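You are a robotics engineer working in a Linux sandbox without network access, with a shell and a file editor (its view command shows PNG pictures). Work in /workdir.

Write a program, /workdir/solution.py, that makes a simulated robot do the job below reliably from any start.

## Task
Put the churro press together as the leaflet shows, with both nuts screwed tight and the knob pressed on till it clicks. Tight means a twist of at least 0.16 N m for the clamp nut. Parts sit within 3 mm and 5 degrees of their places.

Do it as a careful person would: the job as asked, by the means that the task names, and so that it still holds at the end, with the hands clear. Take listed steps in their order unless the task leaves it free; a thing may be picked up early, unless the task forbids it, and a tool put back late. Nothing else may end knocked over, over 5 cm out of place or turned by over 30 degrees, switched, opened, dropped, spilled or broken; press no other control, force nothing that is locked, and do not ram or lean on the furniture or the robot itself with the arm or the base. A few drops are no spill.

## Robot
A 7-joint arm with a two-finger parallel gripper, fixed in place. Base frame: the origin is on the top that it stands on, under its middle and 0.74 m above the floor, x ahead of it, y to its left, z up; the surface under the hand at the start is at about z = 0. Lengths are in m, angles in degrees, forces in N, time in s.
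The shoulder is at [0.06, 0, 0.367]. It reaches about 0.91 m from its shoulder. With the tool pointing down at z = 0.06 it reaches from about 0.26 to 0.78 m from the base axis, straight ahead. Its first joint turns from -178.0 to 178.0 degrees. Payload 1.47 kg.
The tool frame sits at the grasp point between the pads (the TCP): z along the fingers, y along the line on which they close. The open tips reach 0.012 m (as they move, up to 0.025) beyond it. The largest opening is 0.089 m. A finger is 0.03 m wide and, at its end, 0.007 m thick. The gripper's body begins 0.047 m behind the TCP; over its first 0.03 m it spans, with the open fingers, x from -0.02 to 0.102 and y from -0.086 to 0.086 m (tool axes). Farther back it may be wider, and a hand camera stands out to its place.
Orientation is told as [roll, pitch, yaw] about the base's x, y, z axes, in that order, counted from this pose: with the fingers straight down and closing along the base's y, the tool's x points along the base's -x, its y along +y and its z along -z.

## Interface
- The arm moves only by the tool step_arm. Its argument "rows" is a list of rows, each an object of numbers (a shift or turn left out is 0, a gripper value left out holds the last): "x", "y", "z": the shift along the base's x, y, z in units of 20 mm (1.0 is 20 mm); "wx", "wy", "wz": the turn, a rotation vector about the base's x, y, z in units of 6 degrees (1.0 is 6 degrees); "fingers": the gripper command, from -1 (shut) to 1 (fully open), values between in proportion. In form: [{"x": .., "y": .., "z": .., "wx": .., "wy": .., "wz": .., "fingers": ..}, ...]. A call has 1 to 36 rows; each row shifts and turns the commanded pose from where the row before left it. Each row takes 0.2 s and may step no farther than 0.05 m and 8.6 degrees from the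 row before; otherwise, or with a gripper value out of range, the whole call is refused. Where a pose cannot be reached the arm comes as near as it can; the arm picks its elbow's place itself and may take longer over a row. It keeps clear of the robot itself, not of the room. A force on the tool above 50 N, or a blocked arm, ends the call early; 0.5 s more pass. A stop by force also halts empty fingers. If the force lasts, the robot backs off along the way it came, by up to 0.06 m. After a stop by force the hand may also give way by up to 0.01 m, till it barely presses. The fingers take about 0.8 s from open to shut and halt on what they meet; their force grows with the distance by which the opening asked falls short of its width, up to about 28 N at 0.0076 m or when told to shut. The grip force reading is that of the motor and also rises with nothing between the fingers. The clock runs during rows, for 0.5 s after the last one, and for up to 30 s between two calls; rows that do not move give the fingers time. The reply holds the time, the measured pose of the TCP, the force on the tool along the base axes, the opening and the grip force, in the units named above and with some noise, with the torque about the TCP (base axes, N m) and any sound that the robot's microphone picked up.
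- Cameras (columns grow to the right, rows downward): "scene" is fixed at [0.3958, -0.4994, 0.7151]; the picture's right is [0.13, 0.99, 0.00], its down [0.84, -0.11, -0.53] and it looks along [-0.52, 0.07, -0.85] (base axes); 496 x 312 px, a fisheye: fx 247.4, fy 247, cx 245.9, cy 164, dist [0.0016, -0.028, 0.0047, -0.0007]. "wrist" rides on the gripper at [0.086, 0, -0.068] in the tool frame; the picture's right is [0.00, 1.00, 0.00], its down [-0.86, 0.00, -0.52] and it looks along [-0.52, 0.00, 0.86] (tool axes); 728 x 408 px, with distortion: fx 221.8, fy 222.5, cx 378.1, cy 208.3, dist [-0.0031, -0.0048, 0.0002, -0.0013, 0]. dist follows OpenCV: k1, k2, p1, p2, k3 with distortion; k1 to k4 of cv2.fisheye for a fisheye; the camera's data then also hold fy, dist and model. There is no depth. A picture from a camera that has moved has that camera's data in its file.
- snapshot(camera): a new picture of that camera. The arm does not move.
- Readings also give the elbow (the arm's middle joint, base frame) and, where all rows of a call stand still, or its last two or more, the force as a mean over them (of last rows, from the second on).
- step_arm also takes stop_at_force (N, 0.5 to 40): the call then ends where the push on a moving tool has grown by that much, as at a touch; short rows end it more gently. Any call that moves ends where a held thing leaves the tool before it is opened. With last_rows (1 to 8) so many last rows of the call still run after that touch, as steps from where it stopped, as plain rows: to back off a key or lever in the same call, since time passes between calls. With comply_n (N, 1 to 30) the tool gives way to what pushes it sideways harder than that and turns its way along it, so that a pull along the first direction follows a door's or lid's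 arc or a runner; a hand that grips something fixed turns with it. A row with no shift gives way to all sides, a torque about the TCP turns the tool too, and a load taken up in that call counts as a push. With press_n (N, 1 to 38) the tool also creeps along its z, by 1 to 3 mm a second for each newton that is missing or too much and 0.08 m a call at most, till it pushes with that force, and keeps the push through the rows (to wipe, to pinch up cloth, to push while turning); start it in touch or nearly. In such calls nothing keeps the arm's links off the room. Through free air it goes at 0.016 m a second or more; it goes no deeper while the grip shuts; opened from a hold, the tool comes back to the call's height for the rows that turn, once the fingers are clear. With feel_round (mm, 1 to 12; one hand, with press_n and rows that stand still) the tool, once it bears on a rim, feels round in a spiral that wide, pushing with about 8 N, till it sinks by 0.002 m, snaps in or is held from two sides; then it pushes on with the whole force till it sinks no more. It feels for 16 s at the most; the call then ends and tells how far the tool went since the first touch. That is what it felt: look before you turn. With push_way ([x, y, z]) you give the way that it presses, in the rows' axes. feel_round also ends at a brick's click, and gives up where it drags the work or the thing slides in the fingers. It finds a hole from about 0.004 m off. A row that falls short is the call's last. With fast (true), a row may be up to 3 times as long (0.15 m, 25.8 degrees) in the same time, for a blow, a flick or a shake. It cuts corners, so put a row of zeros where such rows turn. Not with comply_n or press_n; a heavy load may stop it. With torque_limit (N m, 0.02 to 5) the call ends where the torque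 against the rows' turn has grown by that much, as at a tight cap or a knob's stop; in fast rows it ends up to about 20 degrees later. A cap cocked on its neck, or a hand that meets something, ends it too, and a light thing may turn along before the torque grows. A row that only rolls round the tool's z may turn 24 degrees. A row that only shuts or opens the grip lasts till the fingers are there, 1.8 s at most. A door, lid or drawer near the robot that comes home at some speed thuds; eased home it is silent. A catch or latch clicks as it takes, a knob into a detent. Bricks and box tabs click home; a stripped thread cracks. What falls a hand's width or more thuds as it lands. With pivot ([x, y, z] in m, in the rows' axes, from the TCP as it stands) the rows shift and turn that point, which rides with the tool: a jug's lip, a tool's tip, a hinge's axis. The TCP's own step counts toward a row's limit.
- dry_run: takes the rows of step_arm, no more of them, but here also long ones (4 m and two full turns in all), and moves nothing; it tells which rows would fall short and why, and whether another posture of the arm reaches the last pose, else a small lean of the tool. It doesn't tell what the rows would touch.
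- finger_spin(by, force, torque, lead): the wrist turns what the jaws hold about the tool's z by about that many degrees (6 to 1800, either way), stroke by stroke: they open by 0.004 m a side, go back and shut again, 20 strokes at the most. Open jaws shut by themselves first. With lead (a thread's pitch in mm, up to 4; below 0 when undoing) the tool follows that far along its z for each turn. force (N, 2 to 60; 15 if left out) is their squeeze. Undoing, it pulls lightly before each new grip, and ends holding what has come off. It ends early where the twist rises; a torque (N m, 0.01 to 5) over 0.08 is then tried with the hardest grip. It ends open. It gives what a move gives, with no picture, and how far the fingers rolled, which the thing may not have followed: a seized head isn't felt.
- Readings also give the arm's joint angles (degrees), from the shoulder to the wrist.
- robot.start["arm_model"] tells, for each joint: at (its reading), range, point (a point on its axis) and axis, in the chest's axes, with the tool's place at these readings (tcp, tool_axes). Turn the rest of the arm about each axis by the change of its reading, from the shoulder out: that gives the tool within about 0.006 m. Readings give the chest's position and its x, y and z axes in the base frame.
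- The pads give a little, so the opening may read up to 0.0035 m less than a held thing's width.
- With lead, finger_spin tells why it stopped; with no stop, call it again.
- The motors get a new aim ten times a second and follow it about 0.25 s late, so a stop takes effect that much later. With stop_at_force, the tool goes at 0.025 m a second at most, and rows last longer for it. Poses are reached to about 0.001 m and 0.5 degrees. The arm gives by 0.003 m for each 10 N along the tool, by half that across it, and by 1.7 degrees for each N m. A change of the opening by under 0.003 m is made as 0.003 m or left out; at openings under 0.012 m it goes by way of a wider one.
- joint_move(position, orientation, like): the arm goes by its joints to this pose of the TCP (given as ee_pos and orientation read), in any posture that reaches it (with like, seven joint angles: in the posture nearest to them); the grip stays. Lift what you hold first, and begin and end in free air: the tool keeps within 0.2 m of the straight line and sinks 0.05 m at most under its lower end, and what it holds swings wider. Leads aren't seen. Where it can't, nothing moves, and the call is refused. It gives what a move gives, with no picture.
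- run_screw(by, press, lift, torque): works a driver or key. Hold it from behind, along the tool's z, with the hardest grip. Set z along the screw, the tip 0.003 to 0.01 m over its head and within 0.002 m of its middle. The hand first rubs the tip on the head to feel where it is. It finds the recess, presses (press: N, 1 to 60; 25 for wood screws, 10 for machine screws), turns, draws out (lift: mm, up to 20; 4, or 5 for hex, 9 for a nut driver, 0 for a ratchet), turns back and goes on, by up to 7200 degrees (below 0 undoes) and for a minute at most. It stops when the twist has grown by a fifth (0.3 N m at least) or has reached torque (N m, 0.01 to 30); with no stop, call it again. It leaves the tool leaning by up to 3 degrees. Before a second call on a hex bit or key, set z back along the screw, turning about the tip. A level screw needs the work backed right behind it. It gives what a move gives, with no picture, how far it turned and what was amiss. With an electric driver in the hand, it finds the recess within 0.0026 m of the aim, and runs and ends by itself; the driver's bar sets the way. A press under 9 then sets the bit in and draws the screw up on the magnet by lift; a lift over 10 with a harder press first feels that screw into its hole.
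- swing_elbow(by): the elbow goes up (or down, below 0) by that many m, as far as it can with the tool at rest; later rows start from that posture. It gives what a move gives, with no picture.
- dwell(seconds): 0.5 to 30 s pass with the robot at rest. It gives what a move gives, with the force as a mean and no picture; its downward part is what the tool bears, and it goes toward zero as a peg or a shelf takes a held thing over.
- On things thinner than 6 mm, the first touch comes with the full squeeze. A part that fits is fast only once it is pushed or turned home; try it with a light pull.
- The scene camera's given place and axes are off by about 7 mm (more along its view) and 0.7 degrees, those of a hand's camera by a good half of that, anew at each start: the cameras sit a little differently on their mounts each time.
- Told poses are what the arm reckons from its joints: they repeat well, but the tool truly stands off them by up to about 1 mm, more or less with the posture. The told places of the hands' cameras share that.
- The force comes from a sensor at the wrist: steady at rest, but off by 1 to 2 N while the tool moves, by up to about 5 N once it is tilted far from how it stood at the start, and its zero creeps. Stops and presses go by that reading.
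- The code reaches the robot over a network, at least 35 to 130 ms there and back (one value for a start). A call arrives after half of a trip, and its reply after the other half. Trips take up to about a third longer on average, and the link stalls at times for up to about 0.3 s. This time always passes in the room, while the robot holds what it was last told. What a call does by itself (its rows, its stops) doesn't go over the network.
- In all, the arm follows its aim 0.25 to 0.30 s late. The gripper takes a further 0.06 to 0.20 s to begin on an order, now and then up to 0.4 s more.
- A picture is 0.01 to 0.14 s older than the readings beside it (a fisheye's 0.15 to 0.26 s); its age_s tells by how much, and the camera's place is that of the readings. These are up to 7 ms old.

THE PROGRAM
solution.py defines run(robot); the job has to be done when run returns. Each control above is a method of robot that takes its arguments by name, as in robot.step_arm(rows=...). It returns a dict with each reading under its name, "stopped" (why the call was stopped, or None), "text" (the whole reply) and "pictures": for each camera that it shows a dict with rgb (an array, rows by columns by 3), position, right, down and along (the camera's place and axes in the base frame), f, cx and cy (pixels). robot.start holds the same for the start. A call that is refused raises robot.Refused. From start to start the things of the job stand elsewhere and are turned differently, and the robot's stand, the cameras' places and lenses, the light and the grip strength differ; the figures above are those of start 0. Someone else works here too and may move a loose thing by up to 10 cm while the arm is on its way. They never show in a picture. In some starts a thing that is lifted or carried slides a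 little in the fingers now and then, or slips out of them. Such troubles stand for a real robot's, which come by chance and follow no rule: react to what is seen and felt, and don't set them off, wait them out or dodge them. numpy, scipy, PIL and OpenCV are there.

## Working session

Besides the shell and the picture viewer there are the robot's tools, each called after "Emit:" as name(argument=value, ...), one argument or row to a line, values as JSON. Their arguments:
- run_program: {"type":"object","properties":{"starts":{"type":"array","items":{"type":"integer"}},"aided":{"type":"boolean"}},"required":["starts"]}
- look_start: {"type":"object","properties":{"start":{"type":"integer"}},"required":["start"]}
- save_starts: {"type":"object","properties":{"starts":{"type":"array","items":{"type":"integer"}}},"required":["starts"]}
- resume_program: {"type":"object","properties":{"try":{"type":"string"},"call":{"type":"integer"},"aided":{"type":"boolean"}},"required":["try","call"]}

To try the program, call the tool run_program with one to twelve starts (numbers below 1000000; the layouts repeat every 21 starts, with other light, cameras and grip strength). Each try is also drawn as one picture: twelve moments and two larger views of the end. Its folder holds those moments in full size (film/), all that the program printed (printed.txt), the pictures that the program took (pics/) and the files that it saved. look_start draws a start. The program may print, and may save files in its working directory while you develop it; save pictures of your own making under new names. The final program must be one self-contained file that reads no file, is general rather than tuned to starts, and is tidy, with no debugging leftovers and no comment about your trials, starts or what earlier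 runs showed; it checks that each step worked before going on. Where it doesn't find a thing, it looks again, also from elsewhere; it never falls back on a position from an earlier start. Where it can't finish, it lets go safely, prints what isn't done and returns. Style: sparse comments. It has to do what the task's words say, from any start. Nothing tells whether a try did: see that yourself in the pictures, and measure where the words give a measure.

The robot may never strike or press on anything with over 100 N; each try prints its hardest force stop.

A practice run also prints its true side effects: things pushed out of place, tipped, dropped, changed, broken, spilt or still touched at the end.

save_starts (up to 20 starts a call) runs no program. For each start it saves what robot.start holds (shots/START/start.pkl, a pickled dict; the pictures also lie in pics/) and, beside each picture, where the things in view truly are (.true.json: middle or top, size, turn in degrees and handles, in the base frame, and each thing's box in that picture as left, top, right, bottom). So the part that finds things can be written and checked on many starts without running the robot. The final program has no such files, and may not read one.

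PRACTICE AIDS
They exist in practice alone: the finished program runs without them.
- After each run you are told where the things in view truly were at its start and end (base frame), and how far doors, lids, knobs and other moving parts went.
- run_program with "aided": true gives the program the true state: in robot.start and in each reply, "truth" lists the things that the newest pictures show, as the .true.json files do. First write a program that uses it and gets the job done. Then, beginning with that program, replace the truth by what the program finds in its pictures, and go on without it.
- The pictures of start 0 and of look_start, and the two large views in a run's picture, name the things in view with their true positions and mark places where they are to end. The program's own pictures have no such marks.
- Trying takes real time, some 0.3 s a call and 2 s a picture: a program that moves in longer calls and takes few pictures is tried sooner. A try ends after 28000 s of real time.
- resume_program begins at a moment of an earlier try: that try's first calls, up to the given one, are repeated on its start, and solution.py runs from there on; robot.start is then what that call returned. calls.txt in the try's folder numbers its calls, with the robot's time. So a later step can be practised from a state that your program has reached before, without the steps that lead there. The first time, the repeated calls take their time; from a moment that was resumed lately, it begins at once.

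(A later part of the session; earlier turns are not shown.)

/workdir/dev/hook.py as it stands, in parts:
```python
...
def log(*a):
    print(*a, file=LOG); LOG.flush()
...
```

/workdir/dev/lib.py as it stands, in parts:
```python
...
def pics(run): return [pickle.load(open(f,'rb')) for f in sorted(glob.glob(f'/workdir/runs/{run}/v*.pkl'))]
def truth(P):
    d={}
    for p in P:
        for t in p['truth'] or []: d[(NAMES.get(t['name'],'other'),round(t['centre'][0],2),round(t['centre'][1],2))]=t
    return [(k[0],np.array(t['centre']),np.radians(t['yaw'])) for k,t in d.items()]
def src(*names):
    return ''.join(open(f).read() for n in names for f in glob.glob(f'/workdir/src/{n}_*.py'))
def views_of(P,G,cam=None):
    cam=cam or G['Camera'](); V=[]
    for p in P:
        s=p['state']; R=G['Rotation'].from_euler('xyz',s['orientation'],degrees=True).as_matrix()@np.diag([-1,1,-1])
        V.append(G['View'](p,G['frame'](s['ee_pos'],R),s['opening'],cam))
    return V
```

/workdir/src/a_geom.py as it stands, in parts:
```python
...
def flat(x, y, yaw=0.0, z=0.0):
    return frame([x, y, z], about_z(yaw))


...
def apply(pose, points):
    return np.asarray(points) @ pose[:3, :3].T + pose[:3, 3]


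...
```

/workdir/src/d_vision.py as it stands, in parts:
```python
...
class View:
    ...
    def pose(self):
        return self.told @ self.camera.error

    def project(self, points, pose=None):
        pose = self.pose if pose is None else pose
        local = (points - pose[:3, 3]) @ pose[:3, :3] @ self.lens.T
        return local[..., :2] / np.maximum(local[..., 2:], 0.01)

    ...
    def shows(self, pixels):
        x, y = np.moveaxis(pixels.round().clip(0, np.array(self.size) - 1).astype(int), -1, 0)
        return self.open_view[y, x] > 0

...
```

```bash
cd /workdir; cat src/e_table.py src/f_plan.py
```

```text
# ---------------------------------------------------------------- what lies where

LOOSE = ['pan', 'bar', 'plate', 'holder', 'nozzle', 'knob', 'ring', 'collar', 'barrel', 'plunger',
         'first nut', 'second nut']
LEAFLET_DEPTH, LEAFLET_TOP, LEAFLET_LEAN = 0.193, 0.265, 0.15
SURE = {'barrel': 0.2, 'rest': 0.12}  # thin rims give low scores
MOUNT_CORNERS = np.array([[x, y, z] for x in (-0.14, 0.14) for y in (-0.13, 0.21) for z in (0.07, 0.1)])


def sure(name):
    return SURE.get(name, 0.42)


def columns_of(name, pose):
    part = PARTS[kind(name)]
    if name == 'leaflet':
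        return [column(pose, (0.217, (LEAFLET_DEPTH - back) / 2), LEAFLET_TOP * min(1, (back + 0.02) / LEAFLET_LEAN),
                       at=(0, (LEAFLET_DEPTH + back) / 2)) for back in np.arange(0, LEAFLET_LEAN, 0.02)]
    columns = [column(pose, part.half, pose[2, 3] + part.height, part.corner)]
    if name == 'stand':
        columns += [pillar(pose, radius, top, (x, 0)) for x in POSTS
                    for radius, top in ((0.01, POST_SHOULDER), (0.004, POST_TOP))]
    if name == 'plunger':
        columns.append(pillar(pose, ROD_RADIUS, pose[2, 3] + ROD_TOP))
    return columns


class Table:
    """The table top, the wall behind it and the things that stand on it."""

    def __init__(self):
        self.top = None
        self.wall = []
        self.things = {}
        self.fitted = {}

    def obstacles(self, but=None):
        columns = MOUNT + self.wall
        for name, pose in {**self.things, **self.fitted}.items():
            if name != but:
                columns = columns + columns_of(name, pose)
        return columns

    def map(self, views, middle, reach):
        blind = [MOUNT_CORNERS]
        if 'leaflet' in self.things:
            corners = [[x, y, z] for x in (-0.215, 0.215)
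                       for y, z in ((-0.004, 0), (LEAFLET_DEPTH, 0), (LEAFLET_LEAN, LEAFLET_TOP + 0.008))]
            blind.append(apply(self.things['leaflet'], corners))
        return Map(views, middle, reach, blind)

    def room_for(self, name):
        """Tells for points whether the part's middle could be there."""
        def allowed(points):
            free = outside(points, self.top) < -0.01
            for other, pose in self.things.items():
                if other != name and {name, other} != {'rest', 'nozzle'}:
                    free &= outside(points, columns_of(other, pose)[0]) > 0.6 * PARTS[kind(name)].half[1]
            for foot in (pillar(flat(0, 0), 0.125, 0), column(flat(0, 0.04), (0.12, 0.15), 0)):
                free &= outside(points, foot) > 0.01
            return free
        return allowed

    def find_room(self, views):
        whole = Map(views, (0.45, 0), 0.95)
        share, seen = whole.layer('wood', 0)
        wood = cv2.morphologyEx(np.uint8(share > 0.55), cv2.MORPH_OPEN, np.ones((11, 11)))
        _, labels, stats, _ = cv2.connectedComponentsWithStats(wood)
        if len(stats) < 2:
            raise Failed('the table is not in view')
        points = whole.grid[labels == 1 + stats[1:, cv2.CC_STAT_AREA].argmax()]
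        middle, size, degrees = cv2.minAreaRect(np.float32(points))
        top = flat(*middle, np.radians(degrees))
        self.top = column(top, np.array(size) / 2, 0)

        # The leaflet leans at one side of the table, with the wall behind it.
        pale = whole.layer('pale', 0)[0] * (outside(whole.grid, self.top) < -0.02)
        patch = cv2.blur(np.float32(pale), (61, 61))
        spot = apply(inverse(top), [*whole.grid[np.unravel_index(patch.argmax(), patch.shape)], 0])
        across = int(size[1] < size[0])
        back = top @ flat(0, 0, across * np.pi / 2 + (spot[across] < 0) * np.pi) @ flat(size[across] / 2, 0, -np.pi / 2)
        self.wall = [column(back, (2, 0.5), 2, at=(0, 0.495))]
        along = np.linspace(-0.206, 0.206, 41)
        probes = np.array([[x, y, 0] for y in (0.008, -0.008) for x in along]
                          + [[x, 0.006, 0] for x in np.r_[0.215:0.28:0.01, -0.215:-0.28:-0.01]])
        signs = np.r_[np.ones(41), -np.ones(len(probes) - 41)]
        contrast = (0.5 - share) * seen.clip(0, 1)
        spot_x = apply(inverse(back) @ top, spot)[0]
        choices = [back @ flat(spot_x + x, y - LEAFLET_DEPTH, turn) for x in np.arange(-0.26, 0.26, 0.005)
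                   for y in np.arange(-0.06, 0.03, 0.005) for turn in np.radians(np.arange(-4, 4.1, 2))]
        cells = (np.array([apply(pose, probes)[:, :2] for pose in choices]) - whole.corner) / CELL
        self.things['leaflet'] = choices[(sample(contrast, cells) @ signs).argmax()]

    def find(self, views, names, middle=(0.42, 0), reach=0.85):
        """Looks for these things afresh; gives the names of those that it did not find."""
        area, missing = self.map(views, middle, reach), []
        for name in names:
            self.things.pop(name, None)
        for name in names:
            score, pose = area.find(name, self.room_for(name))
            if score > sure(name):
                self.things[name] = pose
            else:
                missing.append(name)
        return missing


# ---------------------------------------------------------------- choosing grips and ways

Grip = namedtuple('Grip', 'at facing width tip spare fits')  # fits: good for putting the part in
Grasp = namedtuple('Grasp', 'hand grip direct')
TIPS = {'holder': 0.025, 'nozzle': 0.0305, 'ring': 0.0025, 'barrel': 0.083, 'plunger': 0.126, 'nut': 0.003,
        'collar': 0.002, 'knob': 0.014}
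LEANS = (0, 10, 20, 30, 38, 46, 54)
HEIGHTS = (0.1, 0.16, 0.22, 0.28, 0.33, 0.38, 0.43, 0.48)


def grips(name):
    turns = np.radians([0, 180])
    if name == 'pan':
        return ([Grip((0, y), a, 0.003, 0.007, 0.018, True) for y in (-0.0265, 0.0265) for a in turns]
                + [Grip((x, 0), a + np.pi / 2, 0.003, 0.006, 0.018, False) for x in (-0.0435, 0.0435) for a in turns]
                + [Grip((x, 0), a, 0.056, 0.003, 0.012, False) for x in (-0.02, 0, 0.02) for a in turns])
    if name == 'plate':
        return ([Grip((0, y), a, 0.0158, 0.002, 0.011, True) for y in (-0.0191, 0.0191) for a in turns]
                + [Grip((x, 0), a, 0.054, 0.002, 0.011, False) for x in np.linspace(-0.07, 0.07, 7) for a in turns])
    if name == 'bar':
        return [Grip((x, 0), a, 0.036, 0.002, 0.012, abs(x) < 0.001) for x in np.linspace(-0.07, 0.07, 7) for a in turns]
    width = 2 * ROD_RADIUS if name == 'plunger' else 2 * PARTS[kind(name)].half[0]
    return [Grip((0, 0), a, width, TIPS[kind(name)], 0.012, True) for a in np.radians(np.arange(0, 360, 15))]


def hand_for(grip, lean=0.0, roll=0.0):
    """The tool pose in the part's frame. A leaning finger takes the part with its lower corner."""
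    axes = about_z(grip.facing) @ rotation([roll, 0, 0]) @ rotation([0, lean, 0]) @ DOWN
    aside = np.interp(abs(lean), [0, 0.26, 0.79], [0, 0.008, 0.013])
    low = (0.015 - aside) * abs(np.sin(lean)) + (grip.width / 2 + 0.012) * abs(np.sin(roll))
    height = max(grip.tip, 0.002 + low)
    tip = np.array([*grip.at, height]) - np.sign(lean) * aside * axes[:, 0]
    return frame(tip - tip_reach(grip.width) * axes[:, 2], axes)


def backed(hand, by=0.06):
    return hand @ frame([0, 0, -by])


@lru_cache(maxsize=None)
def part_spheres(name):
    part = PARTS[kind(name)]
    radius = part.half[1]
    spheres = [[x, 0, z, radius] for x in np.linspace(-1, 1, 7) * (part.half[0] - radius)
               for z in np.arange(0.6 * radius, max(part.height, radius), 0.02)]
    return np.unique(spheres, axis=0)


def room(hand, opening, obstacles, also=(), load=None):
    """By how much the arm stands clear of the obstacles, beyond a margin; also is only for the hand's body."""
    arm = posture(hand)
    if arm is None or abs(arm.joints[6]) > 162 or arm.joints[3] > 177:
        return -1.0
    fingers, body = placed(hand, finger_spheres(round(opening, 3))), placed(hand, HAND_SPHERES)
    gaps = [clearance(fingers, obstacles) - 0.002, clearance(body, obstacles + list(also)) - 0.006,
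            clearance(arm.spheres, obstacles) - 0.008, clearance(np.vstack([fingers, body]), MOUNT) - 0.01,
            (body[:, 2] - body[:, 3]).min() - 0.006]
    if load is not None:
        gaps.append(clearance(placed(hand, load), obstacles) - 0.002)
    return min(gaps)


def discomfort(hand, margin):
    return (0.015 - min(margin, 0.015)) / 0.005 + 10 * (margin < 0) + (posture(hand).joints[6] / 150) ** 2


def grasps(name, pose, obstacles):
    """The ways to take a part that lies at the pose, the best first."""
    found, itself = [], columns_of(name, pose)
    rolls = (0, 6, 11) if name in ('pan', 'plate', 'bar') else (0,)
    for effort, lean, roll in sorted((lean / 12 + roll / 2, lean, roll) for lean in LEANS for roll in rolls):
        if found and min(cost for cost, _ in found) < 4 + effort:
            break
        for grip, a, b in product(grips(name), {lean, -lean}, {roll, -roll}):
            if grip.width * roll > 0.41:
                continue
            hand, opening = pose @ hand_for(grip, *np.radians([a, b])), grip.width + grip.spare
            margin = room(hand, opening, obstacles, itself)
            if margin > -0.006:
                margin = min(margin, room(backed(hand), opening, obstacles))
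            if margin > -0.006:
                direct = grip.fits and not effort
                cost = discomfort(hand, margin) + (0 if direct else 4 + effort + abs(grip.at[0]) / 0.04)
                found.append((cost, Grasp(hand, grip, direct)))
    return [grasp for _, grasp in sorted(found, key=lambda item: item[0])]


def way(start, end, opening, obstacles, load=None):
    """The lowest route on which arm and load stay well clear, else the clearest."""
    best = None
    for inside in (1.0, 0.45, 0.33):
        for height in HEIGHTS:
            if height > end[2, 3] - 0.05:
                legs = route(start, end, height, inside)
                margin = min([crossing_room(pose, opening, obstacles, load) for pose in legs[1]] + [1])
                if margin > 0.02:
                    return legs
                if best is None or margin > best[0] + 0.002:
                    best = margin, legs
    return best[1]


def crossing_room(hand, opening, obstacles, load):
    spheres = [HAND_SPHERES, finger_spheres(round(opening, 3))] + ([] if load is None else [load])
    spheres, arm = placed(hand, np.vstack(spheres)), posture(hand)
    if arm is None:
        return -1.0
    return min(clearance(spheres, obstacles), clearance(arm.spheres, obstacles), (spheres[:, 2] - spheres[:, 3]).min())


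def resting_places(name, pose, hand, opening, table):
    """Tool poses that set a held part down where it can be taken again from straight above."""
    obstacles, held = table.obstacles(but=name), inverse(hand) @ pose
    azimuth = to_polar(hand)[0]
    spots = [from_polar(a, r, 0) for a in np.radians(np.arange(-100, 101, 6)) for r in np.arange(0.28, 0.63, 0.04)]
    for spot in sorted(spots, key=lambda spot: gap(spot, pose)):
        for turn in np.radians([0, 35, -35, 70, -70]):
            place = flat(*spot[:2, 3], heading(pose) + to_polar(spot)[0] - azimuth + turn)
            body = placed(place, part_spheres(name))
            if outside(body[:, :2], table.top).max() > -0.07 or clearance(body, obstacles) < 0.025:
                continue
            again = (place @ hand_for(grip) for grip in grips(name) if grip.fits)
            if room(place @ inverse(held), opening, obstacles) > 0.01 and any(
                    room(other, opening, obstacles) > 0.012 for other in again):
                yield place @ inverse(held)
                break
```

```bash
cd /workdir; cat dev/hook.py dev/t_survey.py dev/lib.py dev/t2.py dev/t4.py dev/vm.py; ls runs
```

```text
# ---- dev hooks
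import pickle, time
np.set_printoptions(precision=4, suppress=True, linewidth=200)
STD = ('clock','ee_pos','orientation','ft_force','moment','opening','finger_force','joint angles','elbow','chest position','chest axes',"joints allow a turn about the tool's z of",'mean force')
LOG = open('log.txt', 'w')
def log(*a):
    print(*a, file=LOG); LOG.flush()
class Spy:
    def __init__(s, r):
        s.r = r; s.start = r.start; s.Refused = r.Refused; s.n = 0; s.calls = 0; s.last = r.start
    def __getattr__(s, name):
        def f(**k):
            try:
                out = getattr(s.r, name)(**k)
            except s.r.Refused as e:
                log('REFUSED', name, str(e)[:300]); raise
            s.calls += 1
            if name == 'snapshot':
                d = dict(out['pictures'][k['camera']]); d['state'] = {a: b for a, b in s.last.items() if a not in ('pictures', 'arm_model')}; d['truth'] = out.get('truth')
                pickle.dump(d, open(f'v{s.n:03d}.pkl', 'wb')); log(f'#{s.calls} picture v{s.n:03d}'); s.n += 1
            elif name == 'dry_run':
                log(f'#{s.calls} dry', out['text'][:160].replace('\n', ' '))
            else:
                s.last = l = out
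                extra = [x[:260] for x in l['text'].split('\n') if x.split(':')[0] not in STD]
                opts = {a: (len(b) if a == 'rows' else b) for a, b in k.items() if a not in ('position', 'orientation', 'like')}
                log(f'#{s.calls}', name[:5], *opts.values(), 't', l['clock'], l['ee_pos'], l['orientation'], 'F', l['ft_force'], 'M', l['moment'], 'op', l['opening'], l['finger_force'], 'J', [round(j) for j in l['joint angles']], extra or '')
            return out
        return f
SURVEY = [(-80, 0.33, 0), (-62, 0.38, 33), (-22, 0.38, 33), (0, 0.33, 0), (22, 0.38, 33), (62, 0.38, 33), (80, 0.33, 0)]
def run(robot):
    r = Spy(robot); arm = Arm(r); cam = Camera(); W = Table()
    def look(): return View(r.snapshot(camera='wrist')['pictures']['wrist'], arm.pose, arm.opening, cam)
    def go(pose, legs=None):
        up, across, down = legs or way(arm.aim, pose, arm.opening, W.obstacles())
        if up + across: arm.follow(up + across); arm.straighten()
        arm.follow(down, still=1)
    V = []
    for az, rad, lean in SURVEY[::1 if to_polar(arm.aim)[0] < 0 else -1]:
        p = from_polar(np.radians(az), rad, 0.42, np.radians(lean)); go(p, route(arm.aim, p, 0.42, 0.38)); V.append(look())
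    W.find_room(V); print(W.find(V, ['stand'] + LOOSE[:-2] + ['rest'] + LOOSE[-2:]))
    S = W.things['stand']
    hs = [S @ flat(0, 0, a, 0.31) @ frame([0], DOWN) for a in np.radians([50, 130, 230, 310])]
    for h in sorted(hs, key=lambda h: to_polar(h)[5]):
        if room(h, .089, W.obstacles()) < 0: log('skip'); continue
        go(h); look()
        low = raised(h, -0.15); m = room(low, 0.06, W.obstacles()); log('low', m)
        if m > 0: arm.grip(.06); arm.move(low, still=1); look(); arm.move(h); arm.grip(.089)
    for n in LOOSE:
        if n not in W.things: continue
        g = grasps(n, W.things[n], W.obstacles(but=n))
        if not g: log(n, 'NO GRASP'); continue
        g = g[0]; log(n, g.direct, g.grip, to_polar(g.hand))
        w = g.grip.width + g.grip.spare
        arm.lift(0.06); arm.grip(w)
        hov = backed(g.hand); go(hov); look(); log('dry', arm.can_follow([g.hand], w))
import sys,pickle,glob,json,numpy as np,cv2
np.set_printoptions(precision=4,suppress=True,linewidth=180)
NAMES={'press stand':'stand','drip pan':'pan','bridge plate':'plate','nozzle holder':'holder','star nozzle':'nozzle','seal ring':'ring','dough barrel':'barrel','dough plunger':'plunger','guide bar':'bar','stop collar':'collar','clamp nut':'nut','palm knob':'knob','churro press leaflet':'leaflet','nozzle rest':'rest'}
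def pics(run): return [pickle.load(open(f,'rb')) for f in sorted(glob.glob(f'/workdir/runs/{run}/v*.pkl'))]
def truth(P):
    d={}
    for p in P:
        for t in p['truth'] or []: d[(NAMES.get(t['name'],'other'),round(t['centre'][0],2),round(t['centre'][1],2))]=t
    return [(k[0],np.array(t['centre']),np.radians(t['yaw'])) for k,t in d.items()]
def src(*names):
    return ''.join(open(f).read() for n in names for f in glob.glob(f'/workdir/src/{n}_*.py'))
def views_of(P,G,cam=None):
    cam=cam or G['Camera'](); V=[]
    for p in P:
        s=p['state']; R=G['Rotation'].from_euler('xyz',s['orientation'],degrees=True).as_matrix()@np.diag([-1,1,-1])
        V.append(G['View'](p,G['frame'](s['ee_pos'],R),s['opening'],cam))
    return V
from lib import *
import time
exec(src('a','b','c','d','e'))
old=Map.find; SC={}
def f(self,name,allowed=None):
    r=old(self,name,allowed); SC[name]=r[0]; return r
Map.find=f
for run in sys.argv[1:]:
    t=time.time(); P=pics(run)[:7 if "010" in run else 8]; V=views_of(P,globals()); T=truth(P); W=Table(); W.find_room(V)
    miss=W.find(V,['stand']+LOOSE[:-2]+['rest']+LOOSE[-2:]); out=[]
    for n,pose in W.things.items():
        c=[x for x in T if x[0]==kind(n)]
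        if not c: out.append(n+'?'); continue
        p=apply(pose,[0,.0965,0]) if n=='leaflet' else pose[:3,3]
        b=min(c,key=lambda x:np.linalg.norm(x[1][:2]-p[:2])); e=np.linalg.norm(b[1][:2]-p[:2])*1e3
        out.append(f"{n[:4]} {e:.0f}"+(f"/{np.degrees(wrap(2*(heading(pose)-b[2])))/2:.0f}" if n in('stand','pan','plate','bar','leaflet') else '')+f" ({SC.get(n,0):.2f})")
    print(run,np.round(W.top[3:5],3),miss,[round(SC[m],2) for m in miss],' '.join(out),f'{time.time()-t:.0f}s')
from lib import *
import time
exec(src('a','b','c','d','e','f'))
for run in sys.argv[1:]:
    P=pics(run)[:7 if "010" in run else 8]; V=views_of(P,globals()); W=Table(); W.find_room(V); W.find(V,['stand']+LOOSE[:-2]+['rest']+LOOSE[-2:]); out=[]; t=time.time()
    T=truth(P); L=[x for x in T if x[0]=='leaflet'][0]; out.append('leaf%.0f'%(1e3*np.linalg.norm(apply(W.things['leaflet'],[0,.0965,0])[:2]-L[1][:2])))
    for n in ['pan','plate','holder','nozzle','ring','barrel','plunger','bar','first nut','second nut','collar','knob']:
        pose=W.things[n]; ob=W.obstacles(but=n); G=grasps(n,pose,ob)
        if not G: out.append(n+' NONE'); W.things.pop(n); continue
        g=G[0]; m=room(g.hand,g.grip.width+g.grip.spare,ob,columns_of(n,pose))
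        if not g.direct or m<.004:
            s=f"{n}(r{to_polar(pose@frame([0],DOWN))[1]:.2f} lean{np.degrees(np.arccos(-g.hand[2,2])):.0f} at{g.grip.at[0]:.2f} m{m*1e3:.0f}"
            if not g.direct:
                p=next(resting_places(n,pose,g.hand,g.grip.width+g.grip.spare,W),None); s+=' NOPLACE' if p is None else f' d{gap(p,g.hand):.2f}'
            out.append(s+')')
        W.things.pop(n)
    print(run,' '.join(out),f'{time.time()-t:.0f}s')
import sys,pickle,cv2,numpy as np,glob
# vm.py out cols scale crop(0/1) run:idx,idx ...
out,cols,sc,crop=sys.argv[1],int(sys.argv[2]),float(sys.argv[3]),int(sys.argv[4]); T=[]
for a in sys.argv[5:]:
    run,idx=a.split(':')
    for i in idx.split(','):
        im=pickle.load(open(f'/workdir/runs/{run}/v{int(i):03d}.pkl','rb'))['rgb'][...,::-1]
        if crop: im=im[60:408,190:550]
        im=cv2.resize(im,None,fx=sc,fy=sc,interpolation=cv2.INTER_CUBIC if sc>1 else cv2.INTER_AREA)
        cv2.putText(im,run+':'+i,(3,12),0,.45,(0,255,255)); T.append(im)
while len(T)%cols: T.append(T[0]*0)
cv2.imwrite(out,np.vstack([np.hstack(T[i:i+cols]) for i in range(0,len(T),cols)]))
002_start1
003_start16
004_start16
005_start16
006_start10
007_start10
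008_start10
009_start0
009_start1
009_start2
009_start3
009_start4
009_start5
009_start6
009_start7
009_start8
009_start9
010_start12
010_start13
010_start14
010_start15
010_start16
010_start17
010_start18
010_start19
```

View /workdir/start0/pics/000_scene.png

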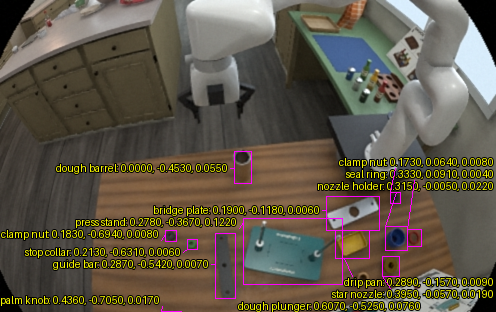

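```bash
cd /workdir; ls runs/010_start12 runs/010_start17; python3 dev/vm.py dev/m.png 3 0.7 0 010_start17:0,1,2,3,4,5,6 010_start12:2,3
```

```text
runs/010_start12:
calls.txt
film
film.png
log.txt
pics
printed.txt
solution.py
v000.pkl
v001.pkl
v002.pkl
v003.pkl
v004.pkl
v005.pkl
v006.pkl
v007.pkl
v008.pkl
v009.pkl
v010.pkl
v011.pkl
v012.pkl
v013.pkl
v014.pkl
v015.pkl
v016.pkl
v017.pkl
v018.pkl
v019.pkl
v020.pkl
v021.pkl
v022.pkl
v023.pkl
v024.pkl
v025.pkl
v026.pkl

runs/010_start17:
calls.txt
film
film.png
log.txt
pics
printed.txt
solution.py
v000.pkl
v001.pkl
v002.pkl
v003.pkl
v004.pkl
v005.pkl
v006.pkl
v007.pkl
v008.pkl
v009.pkl
v010.pkl
v011.pkl
v012.pkl
v013.pkl
v014.pkl
v015.pkl
v016.pkl
v017.pkl
v018.pkl
v019.pkl
v020.pkl
v021.pkl
```

View /workdir/dev/m.png

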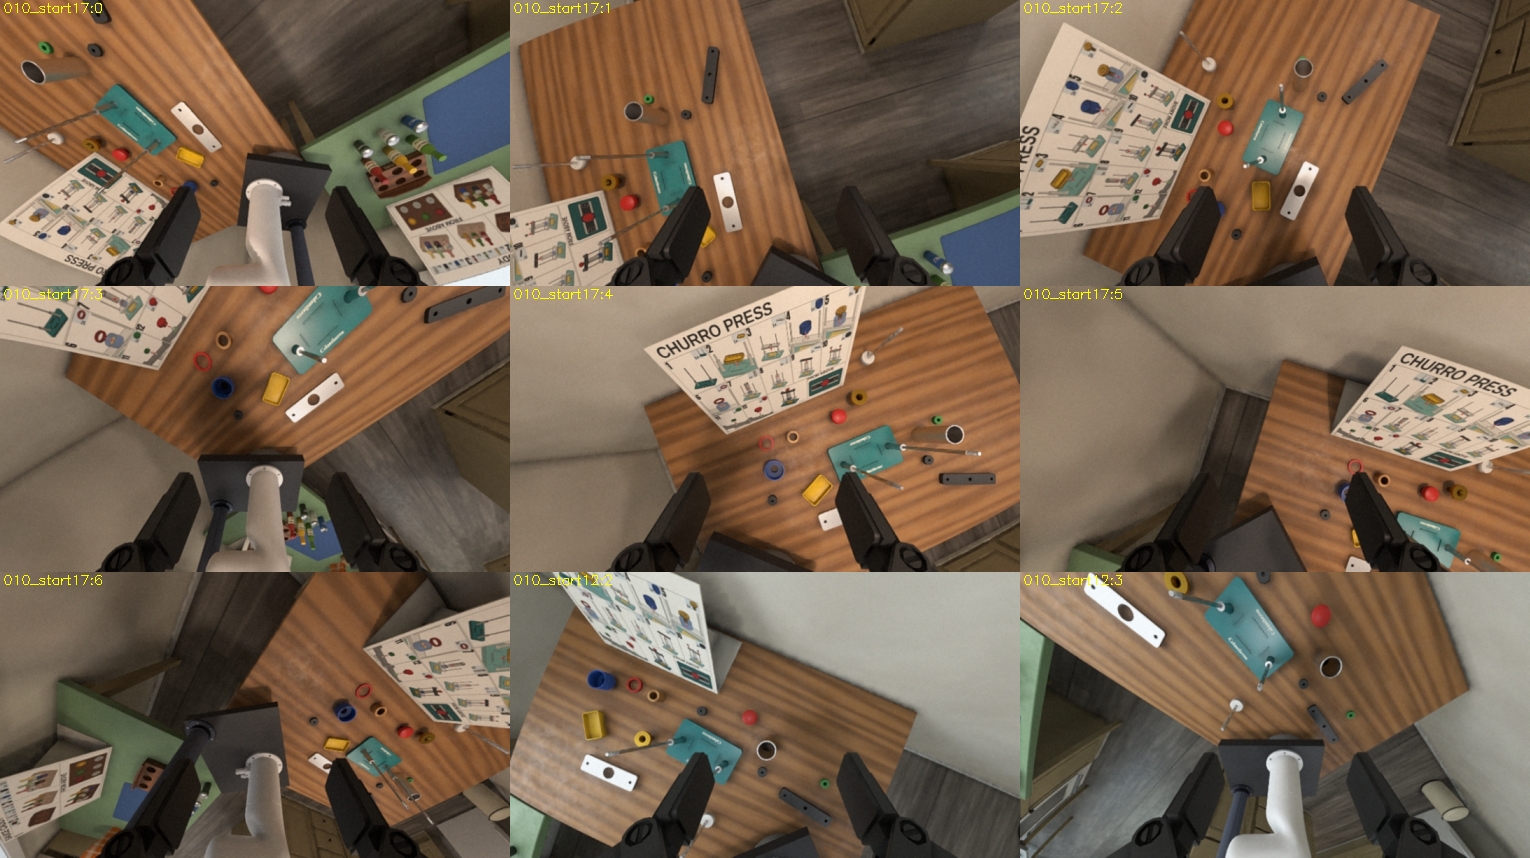

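```bash
cd /workdir/dev; cat > t5.py <<'E'
from lib import *
import os
exec(src('a','b','c','d','e'))
for run in sorted(os.listdir('/workdir/runs'))[7:]:
    P=pics(run)[:7]; V=views_of(P,globals()); T=truth(P)
    def col(pts):
        out=[]
        for v in V:
            px=v.project(np.array(pts)); ok=v.shows(px)&(((np.array(pts)-v.pose[:3,3])@v.pose[:3,2])>0.05)
            x,y=px[ok].round().astype(int).T
            out+=list(v.rgb[y,x].astype(float))
        c=np.log(np.array(out)+8); return np.r_[np.median(c[:,0]-c[:,1]),np.median(c[:,2]-c[:,1]),np.median(np.exp(c[:,1]))/255].round(2)
    t={n:flat(*c[:2],y) for n,c,y in T}
    g=lambda n,xs,ys,z:col(apply(t[n],[[x,y,z] for x in xs for y in ys]))
    L=np.linspace
    print(run,'wood',g('stand',L(-.2,.2,20),[-.09,-.1,.09,.1],0),'teal',g('stand',L(-.05,.05,9),L(-.03,.03,7),.016),'plate',g('plate',[-.05,-.04,.04,.05],L(-.015,.015,5),.012),'bar',g('bar',[-.05,-.04,.04,.05],L(-.005,.005,5),.014),'knob',g('knob',L(-.01,.01,4),L(-.01,.01,4),.03), 'wall',g('leaflet',[-.3,-.35,.3,.35],[.1],.2))
E
python3 t5.py
```

```text
009_start0 wood [ 0.3  -0.32  0.38] teal [-0.47  0.    0.46] plate [ 0.02 -0.01  0.7 ] bar [ 0.03 -0.01  0.31] knob [ 1.02 -0.09  0.24] wall [ 0.04 -0.07  0.58]
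009_start1 wood [ 0.28 -0.3   0.41] teal [-0.49  0.03  0.47] plate [ 0.   -0.    0.99] bar [0.   0.   0.25] knob [ 1.07 -0.04  0.22] wall [ 0.03 -0.05  0.67]
009_start2 wood [ 0.29 -0.31  0.37] teal [-0.42  0.01  0.47] plate [0.   0.01 0.61] bar [0.   0.01 0.27] knob [ 0.96 -0.03  0.25] wall [ 0.01 -0.03  0.58]
009_start3 wood [ 0.3  -0.33  0.36] teal [-0.46  0.02  0.45] plate [0.01 0.   0.79] bar [0.01 0.   0.27] knob [ 1.08 -0.07  0.21] wall [ 0.06 -0.07  0.56]
009_start4 wood [ 0.25 -0.33  0.45] teal [-0.69  0.02  0.53] plate [-0.03 -0.    0.89] bar [-0.04  0.    0.33] knob [ 1.05 -0.07  0.31] wall [-0.01 -0.06  0.66]
009_start5 wood [ 0.33 -0.36  0.42] teal [-0.55 -0.03  0.48] plate [ 0.04 -0.04  0.84] bar [ 0.05 -0.04  0.31] knob [ 1.   -0.09  0.27] wall [ 0.07 -0.1   0.63]
009_start6 wood [ 0.24 -0.27  0.42] teal [-0.63  0.05  0.48] plate [-0.03  0.    1.  ] bar [-0.03  0.03  0.31] knob [ 1.02 -0.03  0.25] wall [-0.   -0.04  0.67]
009_start7 wood [ 0.24 -0.3   0.46] teal [-0.63  0.    0.53] plate [-0.03 -0.01  0.5 ] bar [-0.03  0.    0.29] knob [ 0.9  -0.06  0.29] wall [ 0.   -0.07  0.68]
009_start8 wood [ 0.26 -0.32  0.37] teal [-0.48 -0.01  0.45] plate [-0.01 -0.02  0.71] bar [-0.01 -0.03  0.3 ] knob [ 0.9  -0.06  0.27] wall [ 0.02 -0.1   0.56]
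009_start9 wood [ 0.26 -0.32  0.42] teal [-0.6   0.02  0.5 ] plate [-0.03  0.01  0.8 ] bar [-0.02  0.01  0.32] knob [ 1.04 -0.07  0.25] wall [-0.01 -0.04  0.7 ]Traceback (most recent call last):
  File "/workdir/dev/t5.py", line 16, in <module>
    print(run,'wood',g('stand',L(-.2,.2,20),[-.09,-.1,.09,.1],0),'teal',g('stand',L(-.05,.05,9),L(-.03,.03,7),.016),'plate',g('plate',[-.05,-.04,.04,.05],L(-.015,.015,5),.012),'bar',g('bar',[-.05,-.04,.04,.05],L(-.005,.005,5),.014),'knob',g('knob',L(-.01,.01,4),L(-.01,.01,4),.03), 'wall',g('leaflet',[-.3,-.35,.3,.35],[.1],.2))
                                                                                                                                                                                                                                                                                                 ~^^^^^^^^^^^^^^^^^^^^^^^^^^^^^^^^^^^^^
  File "/workdir/dev/t5.py", line 14, in <lambda>
    g=lambda n,xs,ys,z:col(apply(t[n],[[x,y,z] for x in xs for y in ys]))
                                 ~^^^
KeyError: 'leaflet'
```

```bash
cd /workdir/dev; sed -i "s/, 'wall',g('leaflet',\[-.3,-.35,.3,.35\],\[.1\],.2))/, 'wall',g('leaflet',[-.3,-.35,.3,.35],[.1],.2) if 'leaflet' in t else '')/; s/\[7:\]/[17:]/" t5.py; python3 t5.py; cat ../runs/010_start12/log.txt | cut -c1-220 | head -40
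```

```text
010_start12 wood [ 0.27 -0.32  0.41] teal [-0.57  0.02  0.49] plate [-0.02  0.01  0.98] bar [-0.02  0.02  0.26] knob [ 1.   -0.06  0.25] wall 
010_start13 wood [ 0.31 -0.41  0.54] teal [-0.31 -0.08  0.69] plate [ 0.04 -0.07  0.86] bar [ 0.07 -0.09  0.39] knob [ 0.72 -0.18  0.38] wall [ 0.08 -0.14  0.69]
010_start14 wood [ 0.31 -0.31  0.35] teal [-0.58  0.03  0.44] plate [ 0.02 -0.    0.9 ] bar [0.01 0.02 0.29] knob [ 1.06 -0.05  0.24] wall [ 0.03 -0.04  0.69]
010_start15 wood [ 0.29 -0.33  0.36] teal [-0.63 -0.02  0.41] plate [ 0.02 -0.04  0.72] bar [ 0.03 -0.03  0.27] knob [ 1.02 -0.09  0.25] wall [ 0.04 -0.07  0.73]
010_start16 wood [ 0.26 -0.29  0.35] teal [-0.57  0.04  0.41] plate [-0.03  0.02  0.6 ] bar [-0.04  0.04  0.26] knob [ 0.93 -0.03  0.24] wall [-0.01 -0.04  0.55]
010_start17 wood [ 0.38 -0.41  0.42] teal [-0.49 -0.07  0.51] plate [ 0.08 -0.07  0.83] bar [ 0.08 -0.07  0.32] knob [ 1.08 -0.14  0.26] wall [ 0.12 -0.15  0.57]
010_start18 wood [ 0.31 -0.33  0.4 ] teal [-0.53  0.01  0.45] plate [0.02 0.   0.63] bar [ 0.03 -0.01  0.3 ] knob [ 0.97 -0.08  0.27] wall [ 0.05 -0.07  0.59]
010_start19 wood [ 0.32 -0.33  0.37] teal [-0.48  0.    0.45] plate [ 0.03 -0.01  0.63] bar [ 0.05 -0.01  0.32] knob [ 1.02 -0.06  0.25] wall [ 0.06 -0.07  0.57]
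#1 step_ 18 t 4.2 [0.1174, -0.325, 0.4197] [-0.2, 0.1, 100.1] F [-0.2, -0.1, 0.0] M [0.01, -0.03, 0.0] op 0.0888 0.0 J [-95, -30, 12, 129, 6, 80, -6] 
#2 joint t 5.4 [0.1174, -0.3252, 0.4202] [-0.1, 0.1, 99.9] F [0.1, -0.2, 0.1] M [0.01, 0.01, 0.0] op 0.0888 0.0 J [-78, -29, -2, 129, -1, 80, 1] 
#3 step_ 2 t 6.5 [0.1173, -0.3251, 0.4202] [-0.1, 0.1, 99.9] F [0.0, -0.1, 0.0] M [0.01, 0.01, 0.0] op 0.0888 0.1 J [-78, -29, -2, 129, -1, 80, 1] 
#4 picture v000
#5 step_ 7 t 9.0 [0.2383, -0.3353, 0.4205] [-0.1, 32.8, 117.8] F [-1.7, -0.6, 1.7] M [0.18, -0.13, 0.12] op 0.0888 0.0 J [-54, -45, -7, 151, -8, 40, 6] 
#6 step_ 2 t 10.0 [0.238, -0.3354, 0.4204] [-0.2, 32.9, 117.8] F [-1.4, -0.5, 1.8] M [0.19, -0.11, 0.1] op 0.0888 0.1 J [-54, -45, -7, 152, -8, 40, 6] 
#7 picture v001
#8 step_ 7 t 12.3 [0.4124, -0.1416, 0.4198] [0.3, 32.8, 158.0] F [-0.5, -0.7, 2.1] M [0.16, 0.1, 0.06] op 0.0888 0.1 J [-25, -45, 3, 152, 3, 40, -2] 
#9 step_ 2 t 13.4 [0.4124, -0.1421, 0.4201] [0.2, 32.8, 157.9] F [-0.4, -0.6, 2.1] M [0.14, 0.11, 0.05] op 0.0888 0.0 J [-25, -44, 3, 152, 3, 40, -2] 
#10 picture v002
#11 step_ 8 t 15.8 [0.3894, 0.0004, 0.4202] [0.1, 0.0, -179.7] F [0.0, -0.2, 0.0] M [0.04, 0.0, -0.01] op 0.0888 0.0 J [-13, -30, 10, 129, 5, 80, -5] 
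#12 joint t 16.9 [0.3899, -0.0001, 0.4197] [0.0, -0.1, -179.8] F [0.1, -0.1, -0.1] M [0.02, 0.0, -0.01] op 0.0888 0.1 J [0, -29, 0, 129, 0, 80, 0] 
#13 step_ 2 t 18.0 [0.3899, 0.0, 0.4201] [0.0, 0.0, -179.8] F [0.1, -0.1, 0.0] M [0.01, 0.0, -0.01] op 0.0888 0.1 J [0, -29, 0, 129, 0, 80, 0] 
#14 picture v003
#15 step_ 8 t 20.3 [0.4122, 0.1424, 0.4204] [0.2, 33.0, -157.8] F [1.1, -0.5, 1.4] M [0.01, 0.24, 0.06] op 0.0888 0.1 J [14, -45, 7, 152, 9, 40, -7] 
#16 step_ 2 t 21.4 [0.4122, 0.1421, 0.4203] [0.1, 33.0, -157.9] F [1.2, -0.6, 1.4] M [0.02, 0.26, 0.07] op 0.0888 0.0 J [14, -45, 7, 152, 9, 40, -7] 
#17 picture v004
#18 step_ 7 t 23.6 [0.2374, 0.3357, 0.4202] [-0.1, 33.0, -118.0] F [1.7, -0.3, -0.1] M [0.05, 0.22, 0.14] op 0.0888 0.0 J [43, -46, 16, 151, 21, 42, -16] 
#19 joint t 24.8 [0.2385, 0.3351, 0.4202] [-0.1, 33.0, -118.0] F [1.8, -0.4, 0.0] M [0.03, 0.22, 0.13] op 0.0888 0.0 J [61, -45, 1, 152, 1, 40, -1] 
#20 step_ 2 t 25.9 [0.2385, 0.3351, 0.4202] [0.0, 33.0, -118.0] F [1.8, -0.4, -0.1] M [0.05, 0.22, 0.14] op 0.0888 0.0 J [61, -45, 1, 152, 1, 40, -1] 
#21 picture v005
#22 step_ 7 t 28.0 [0.117, 0.3251, 0.4204] [0.0, 0.2, -100.0] F [-0.1, 0.4, 0.0] M [-0.07, -0.02, -0.01] op 0.0888 0.0 J [69, -30, 8, 129, 4, 80, -4] 
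#23 step_ 2 t 29.1 [0.1173, 0.3252, 0.4204] [0.0, 0.1, -100.0] F [0.1, 0.2, -0.2] M [-0.05, 0.0, -0.01] op 0.0888 0.1 J [69, -30, 8, 129, 4, 80, -4] 
#24 picture v006
#25 step_ 22 t 44.8 [0.4477, 0.0912, 0.3097] [0.3, -0.2, 89.9] F [0.0, 0.1, -0.1] M [-0.04, -0.01, -0.01] op 0.0888 0.0 J [18, -12, -5, 133, -1, 60, 104] 
#26 step_ 2 t 45.8 [0.4475, 0.0916, 0.3099] [0.2, -0.1, 90.1] F [0.0, 0.3, -0.1] M [-0.05, 0.0, -0.02] op 0.0888 0.0 J [18, -12, -5, 133, -1, 60, 104] 
#27 picture v007
low 0.019055411539350517
#28 step_ 1 t 47.2 [0.4475, 0.0916, 0.3098] [0.2, -0.1, 90.1] F [0.0, 0.2, -0.1] M [-0.03, 0.0, -0.01] op 0.0599 0.2 J [18, -12, -5, 133, -1, 60, 104] 
#29 step_ 5 t 48.9 [0.4473, 0.0917, 0.1598] [0.0, 0.0, 90.1] F [0.1, 0.0, 0.0] M [-0.01, 0.01, -0.01] op 0.0599 0.0 J [18, 4, -4, 144, 1, 32, 103] 
#30 picture v008
#31 step_ 4 t 50.4 [0.4478, 0.0917, 0.3098] [-0.2, 0.0, 90.1] F [0.1, 0.2, -0.2] M [-0.04, 0.02, -0.02] op 0.0599 0.1 J [22, -13, -8, 133, -2, 59, 105] 
#32 step_ 1 t 51.7 [0.4478, 0.0916, 0.3097] [-0.1, 0.0, 90.1] F [0.1, 0.0, -0.3] M [-0.01, 0.01, -0.02] op 0.0888 0.1 J [22, -13, -8, 133, -2, 59, 105] 
#33 step_ 11 t 54.5 [0.4477, 0.0915, 0.3097] [0.2, 0.0, 170.0] F [0.1, 0.1, -0.2] M [-0.02, 0.01, -0.01] op 0.0888 0.0 J [28, -13, -14, 133, -4, 60, 26] 
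#34 joint t 55.7 [0.4477, 0.0917, 0.3099] [0.2, 0.0, 169.9] F [0.0, 0.1, -0.2] M [-0.02, 0.0, 0.0] op 0.0888 0.1 J [16, -12, -2, 133, -1, 59, 24] 
#35 step_ 2 t 56.8 [0.4477, 0.0916, 0.31] [0.2, 0.0, 169.9] F [0.0, 0.1, -0.2] M [-0.02, 0.0, 0.0] op 0.0888 0.1 J [16, -12, -2, 133, -1, 60, 24] 
#36 picture v009
low 0.019055411539350545
#37 step_ 1 t 58.2 [0.4477, 0.0916, 0.3099] [0.2, 0.0, 169.9] F [0.2, 0.1, -0.2] M [-0.01, 0.02, 0.0] op 0.0599 0.1 J [16, -12, -2, 133, -1, 60, 24] 
#38 step_ 5 t 59.8 [0.4472, 0.0921, 0.1598] [0.2, 0.0, 169.9] F [0.1, 0.0, 0.0] M [-0.01, 0.02, -0.01] op 0.0599 0.0 J [15, 4, -2, 144, 0, 32, 24] 
```

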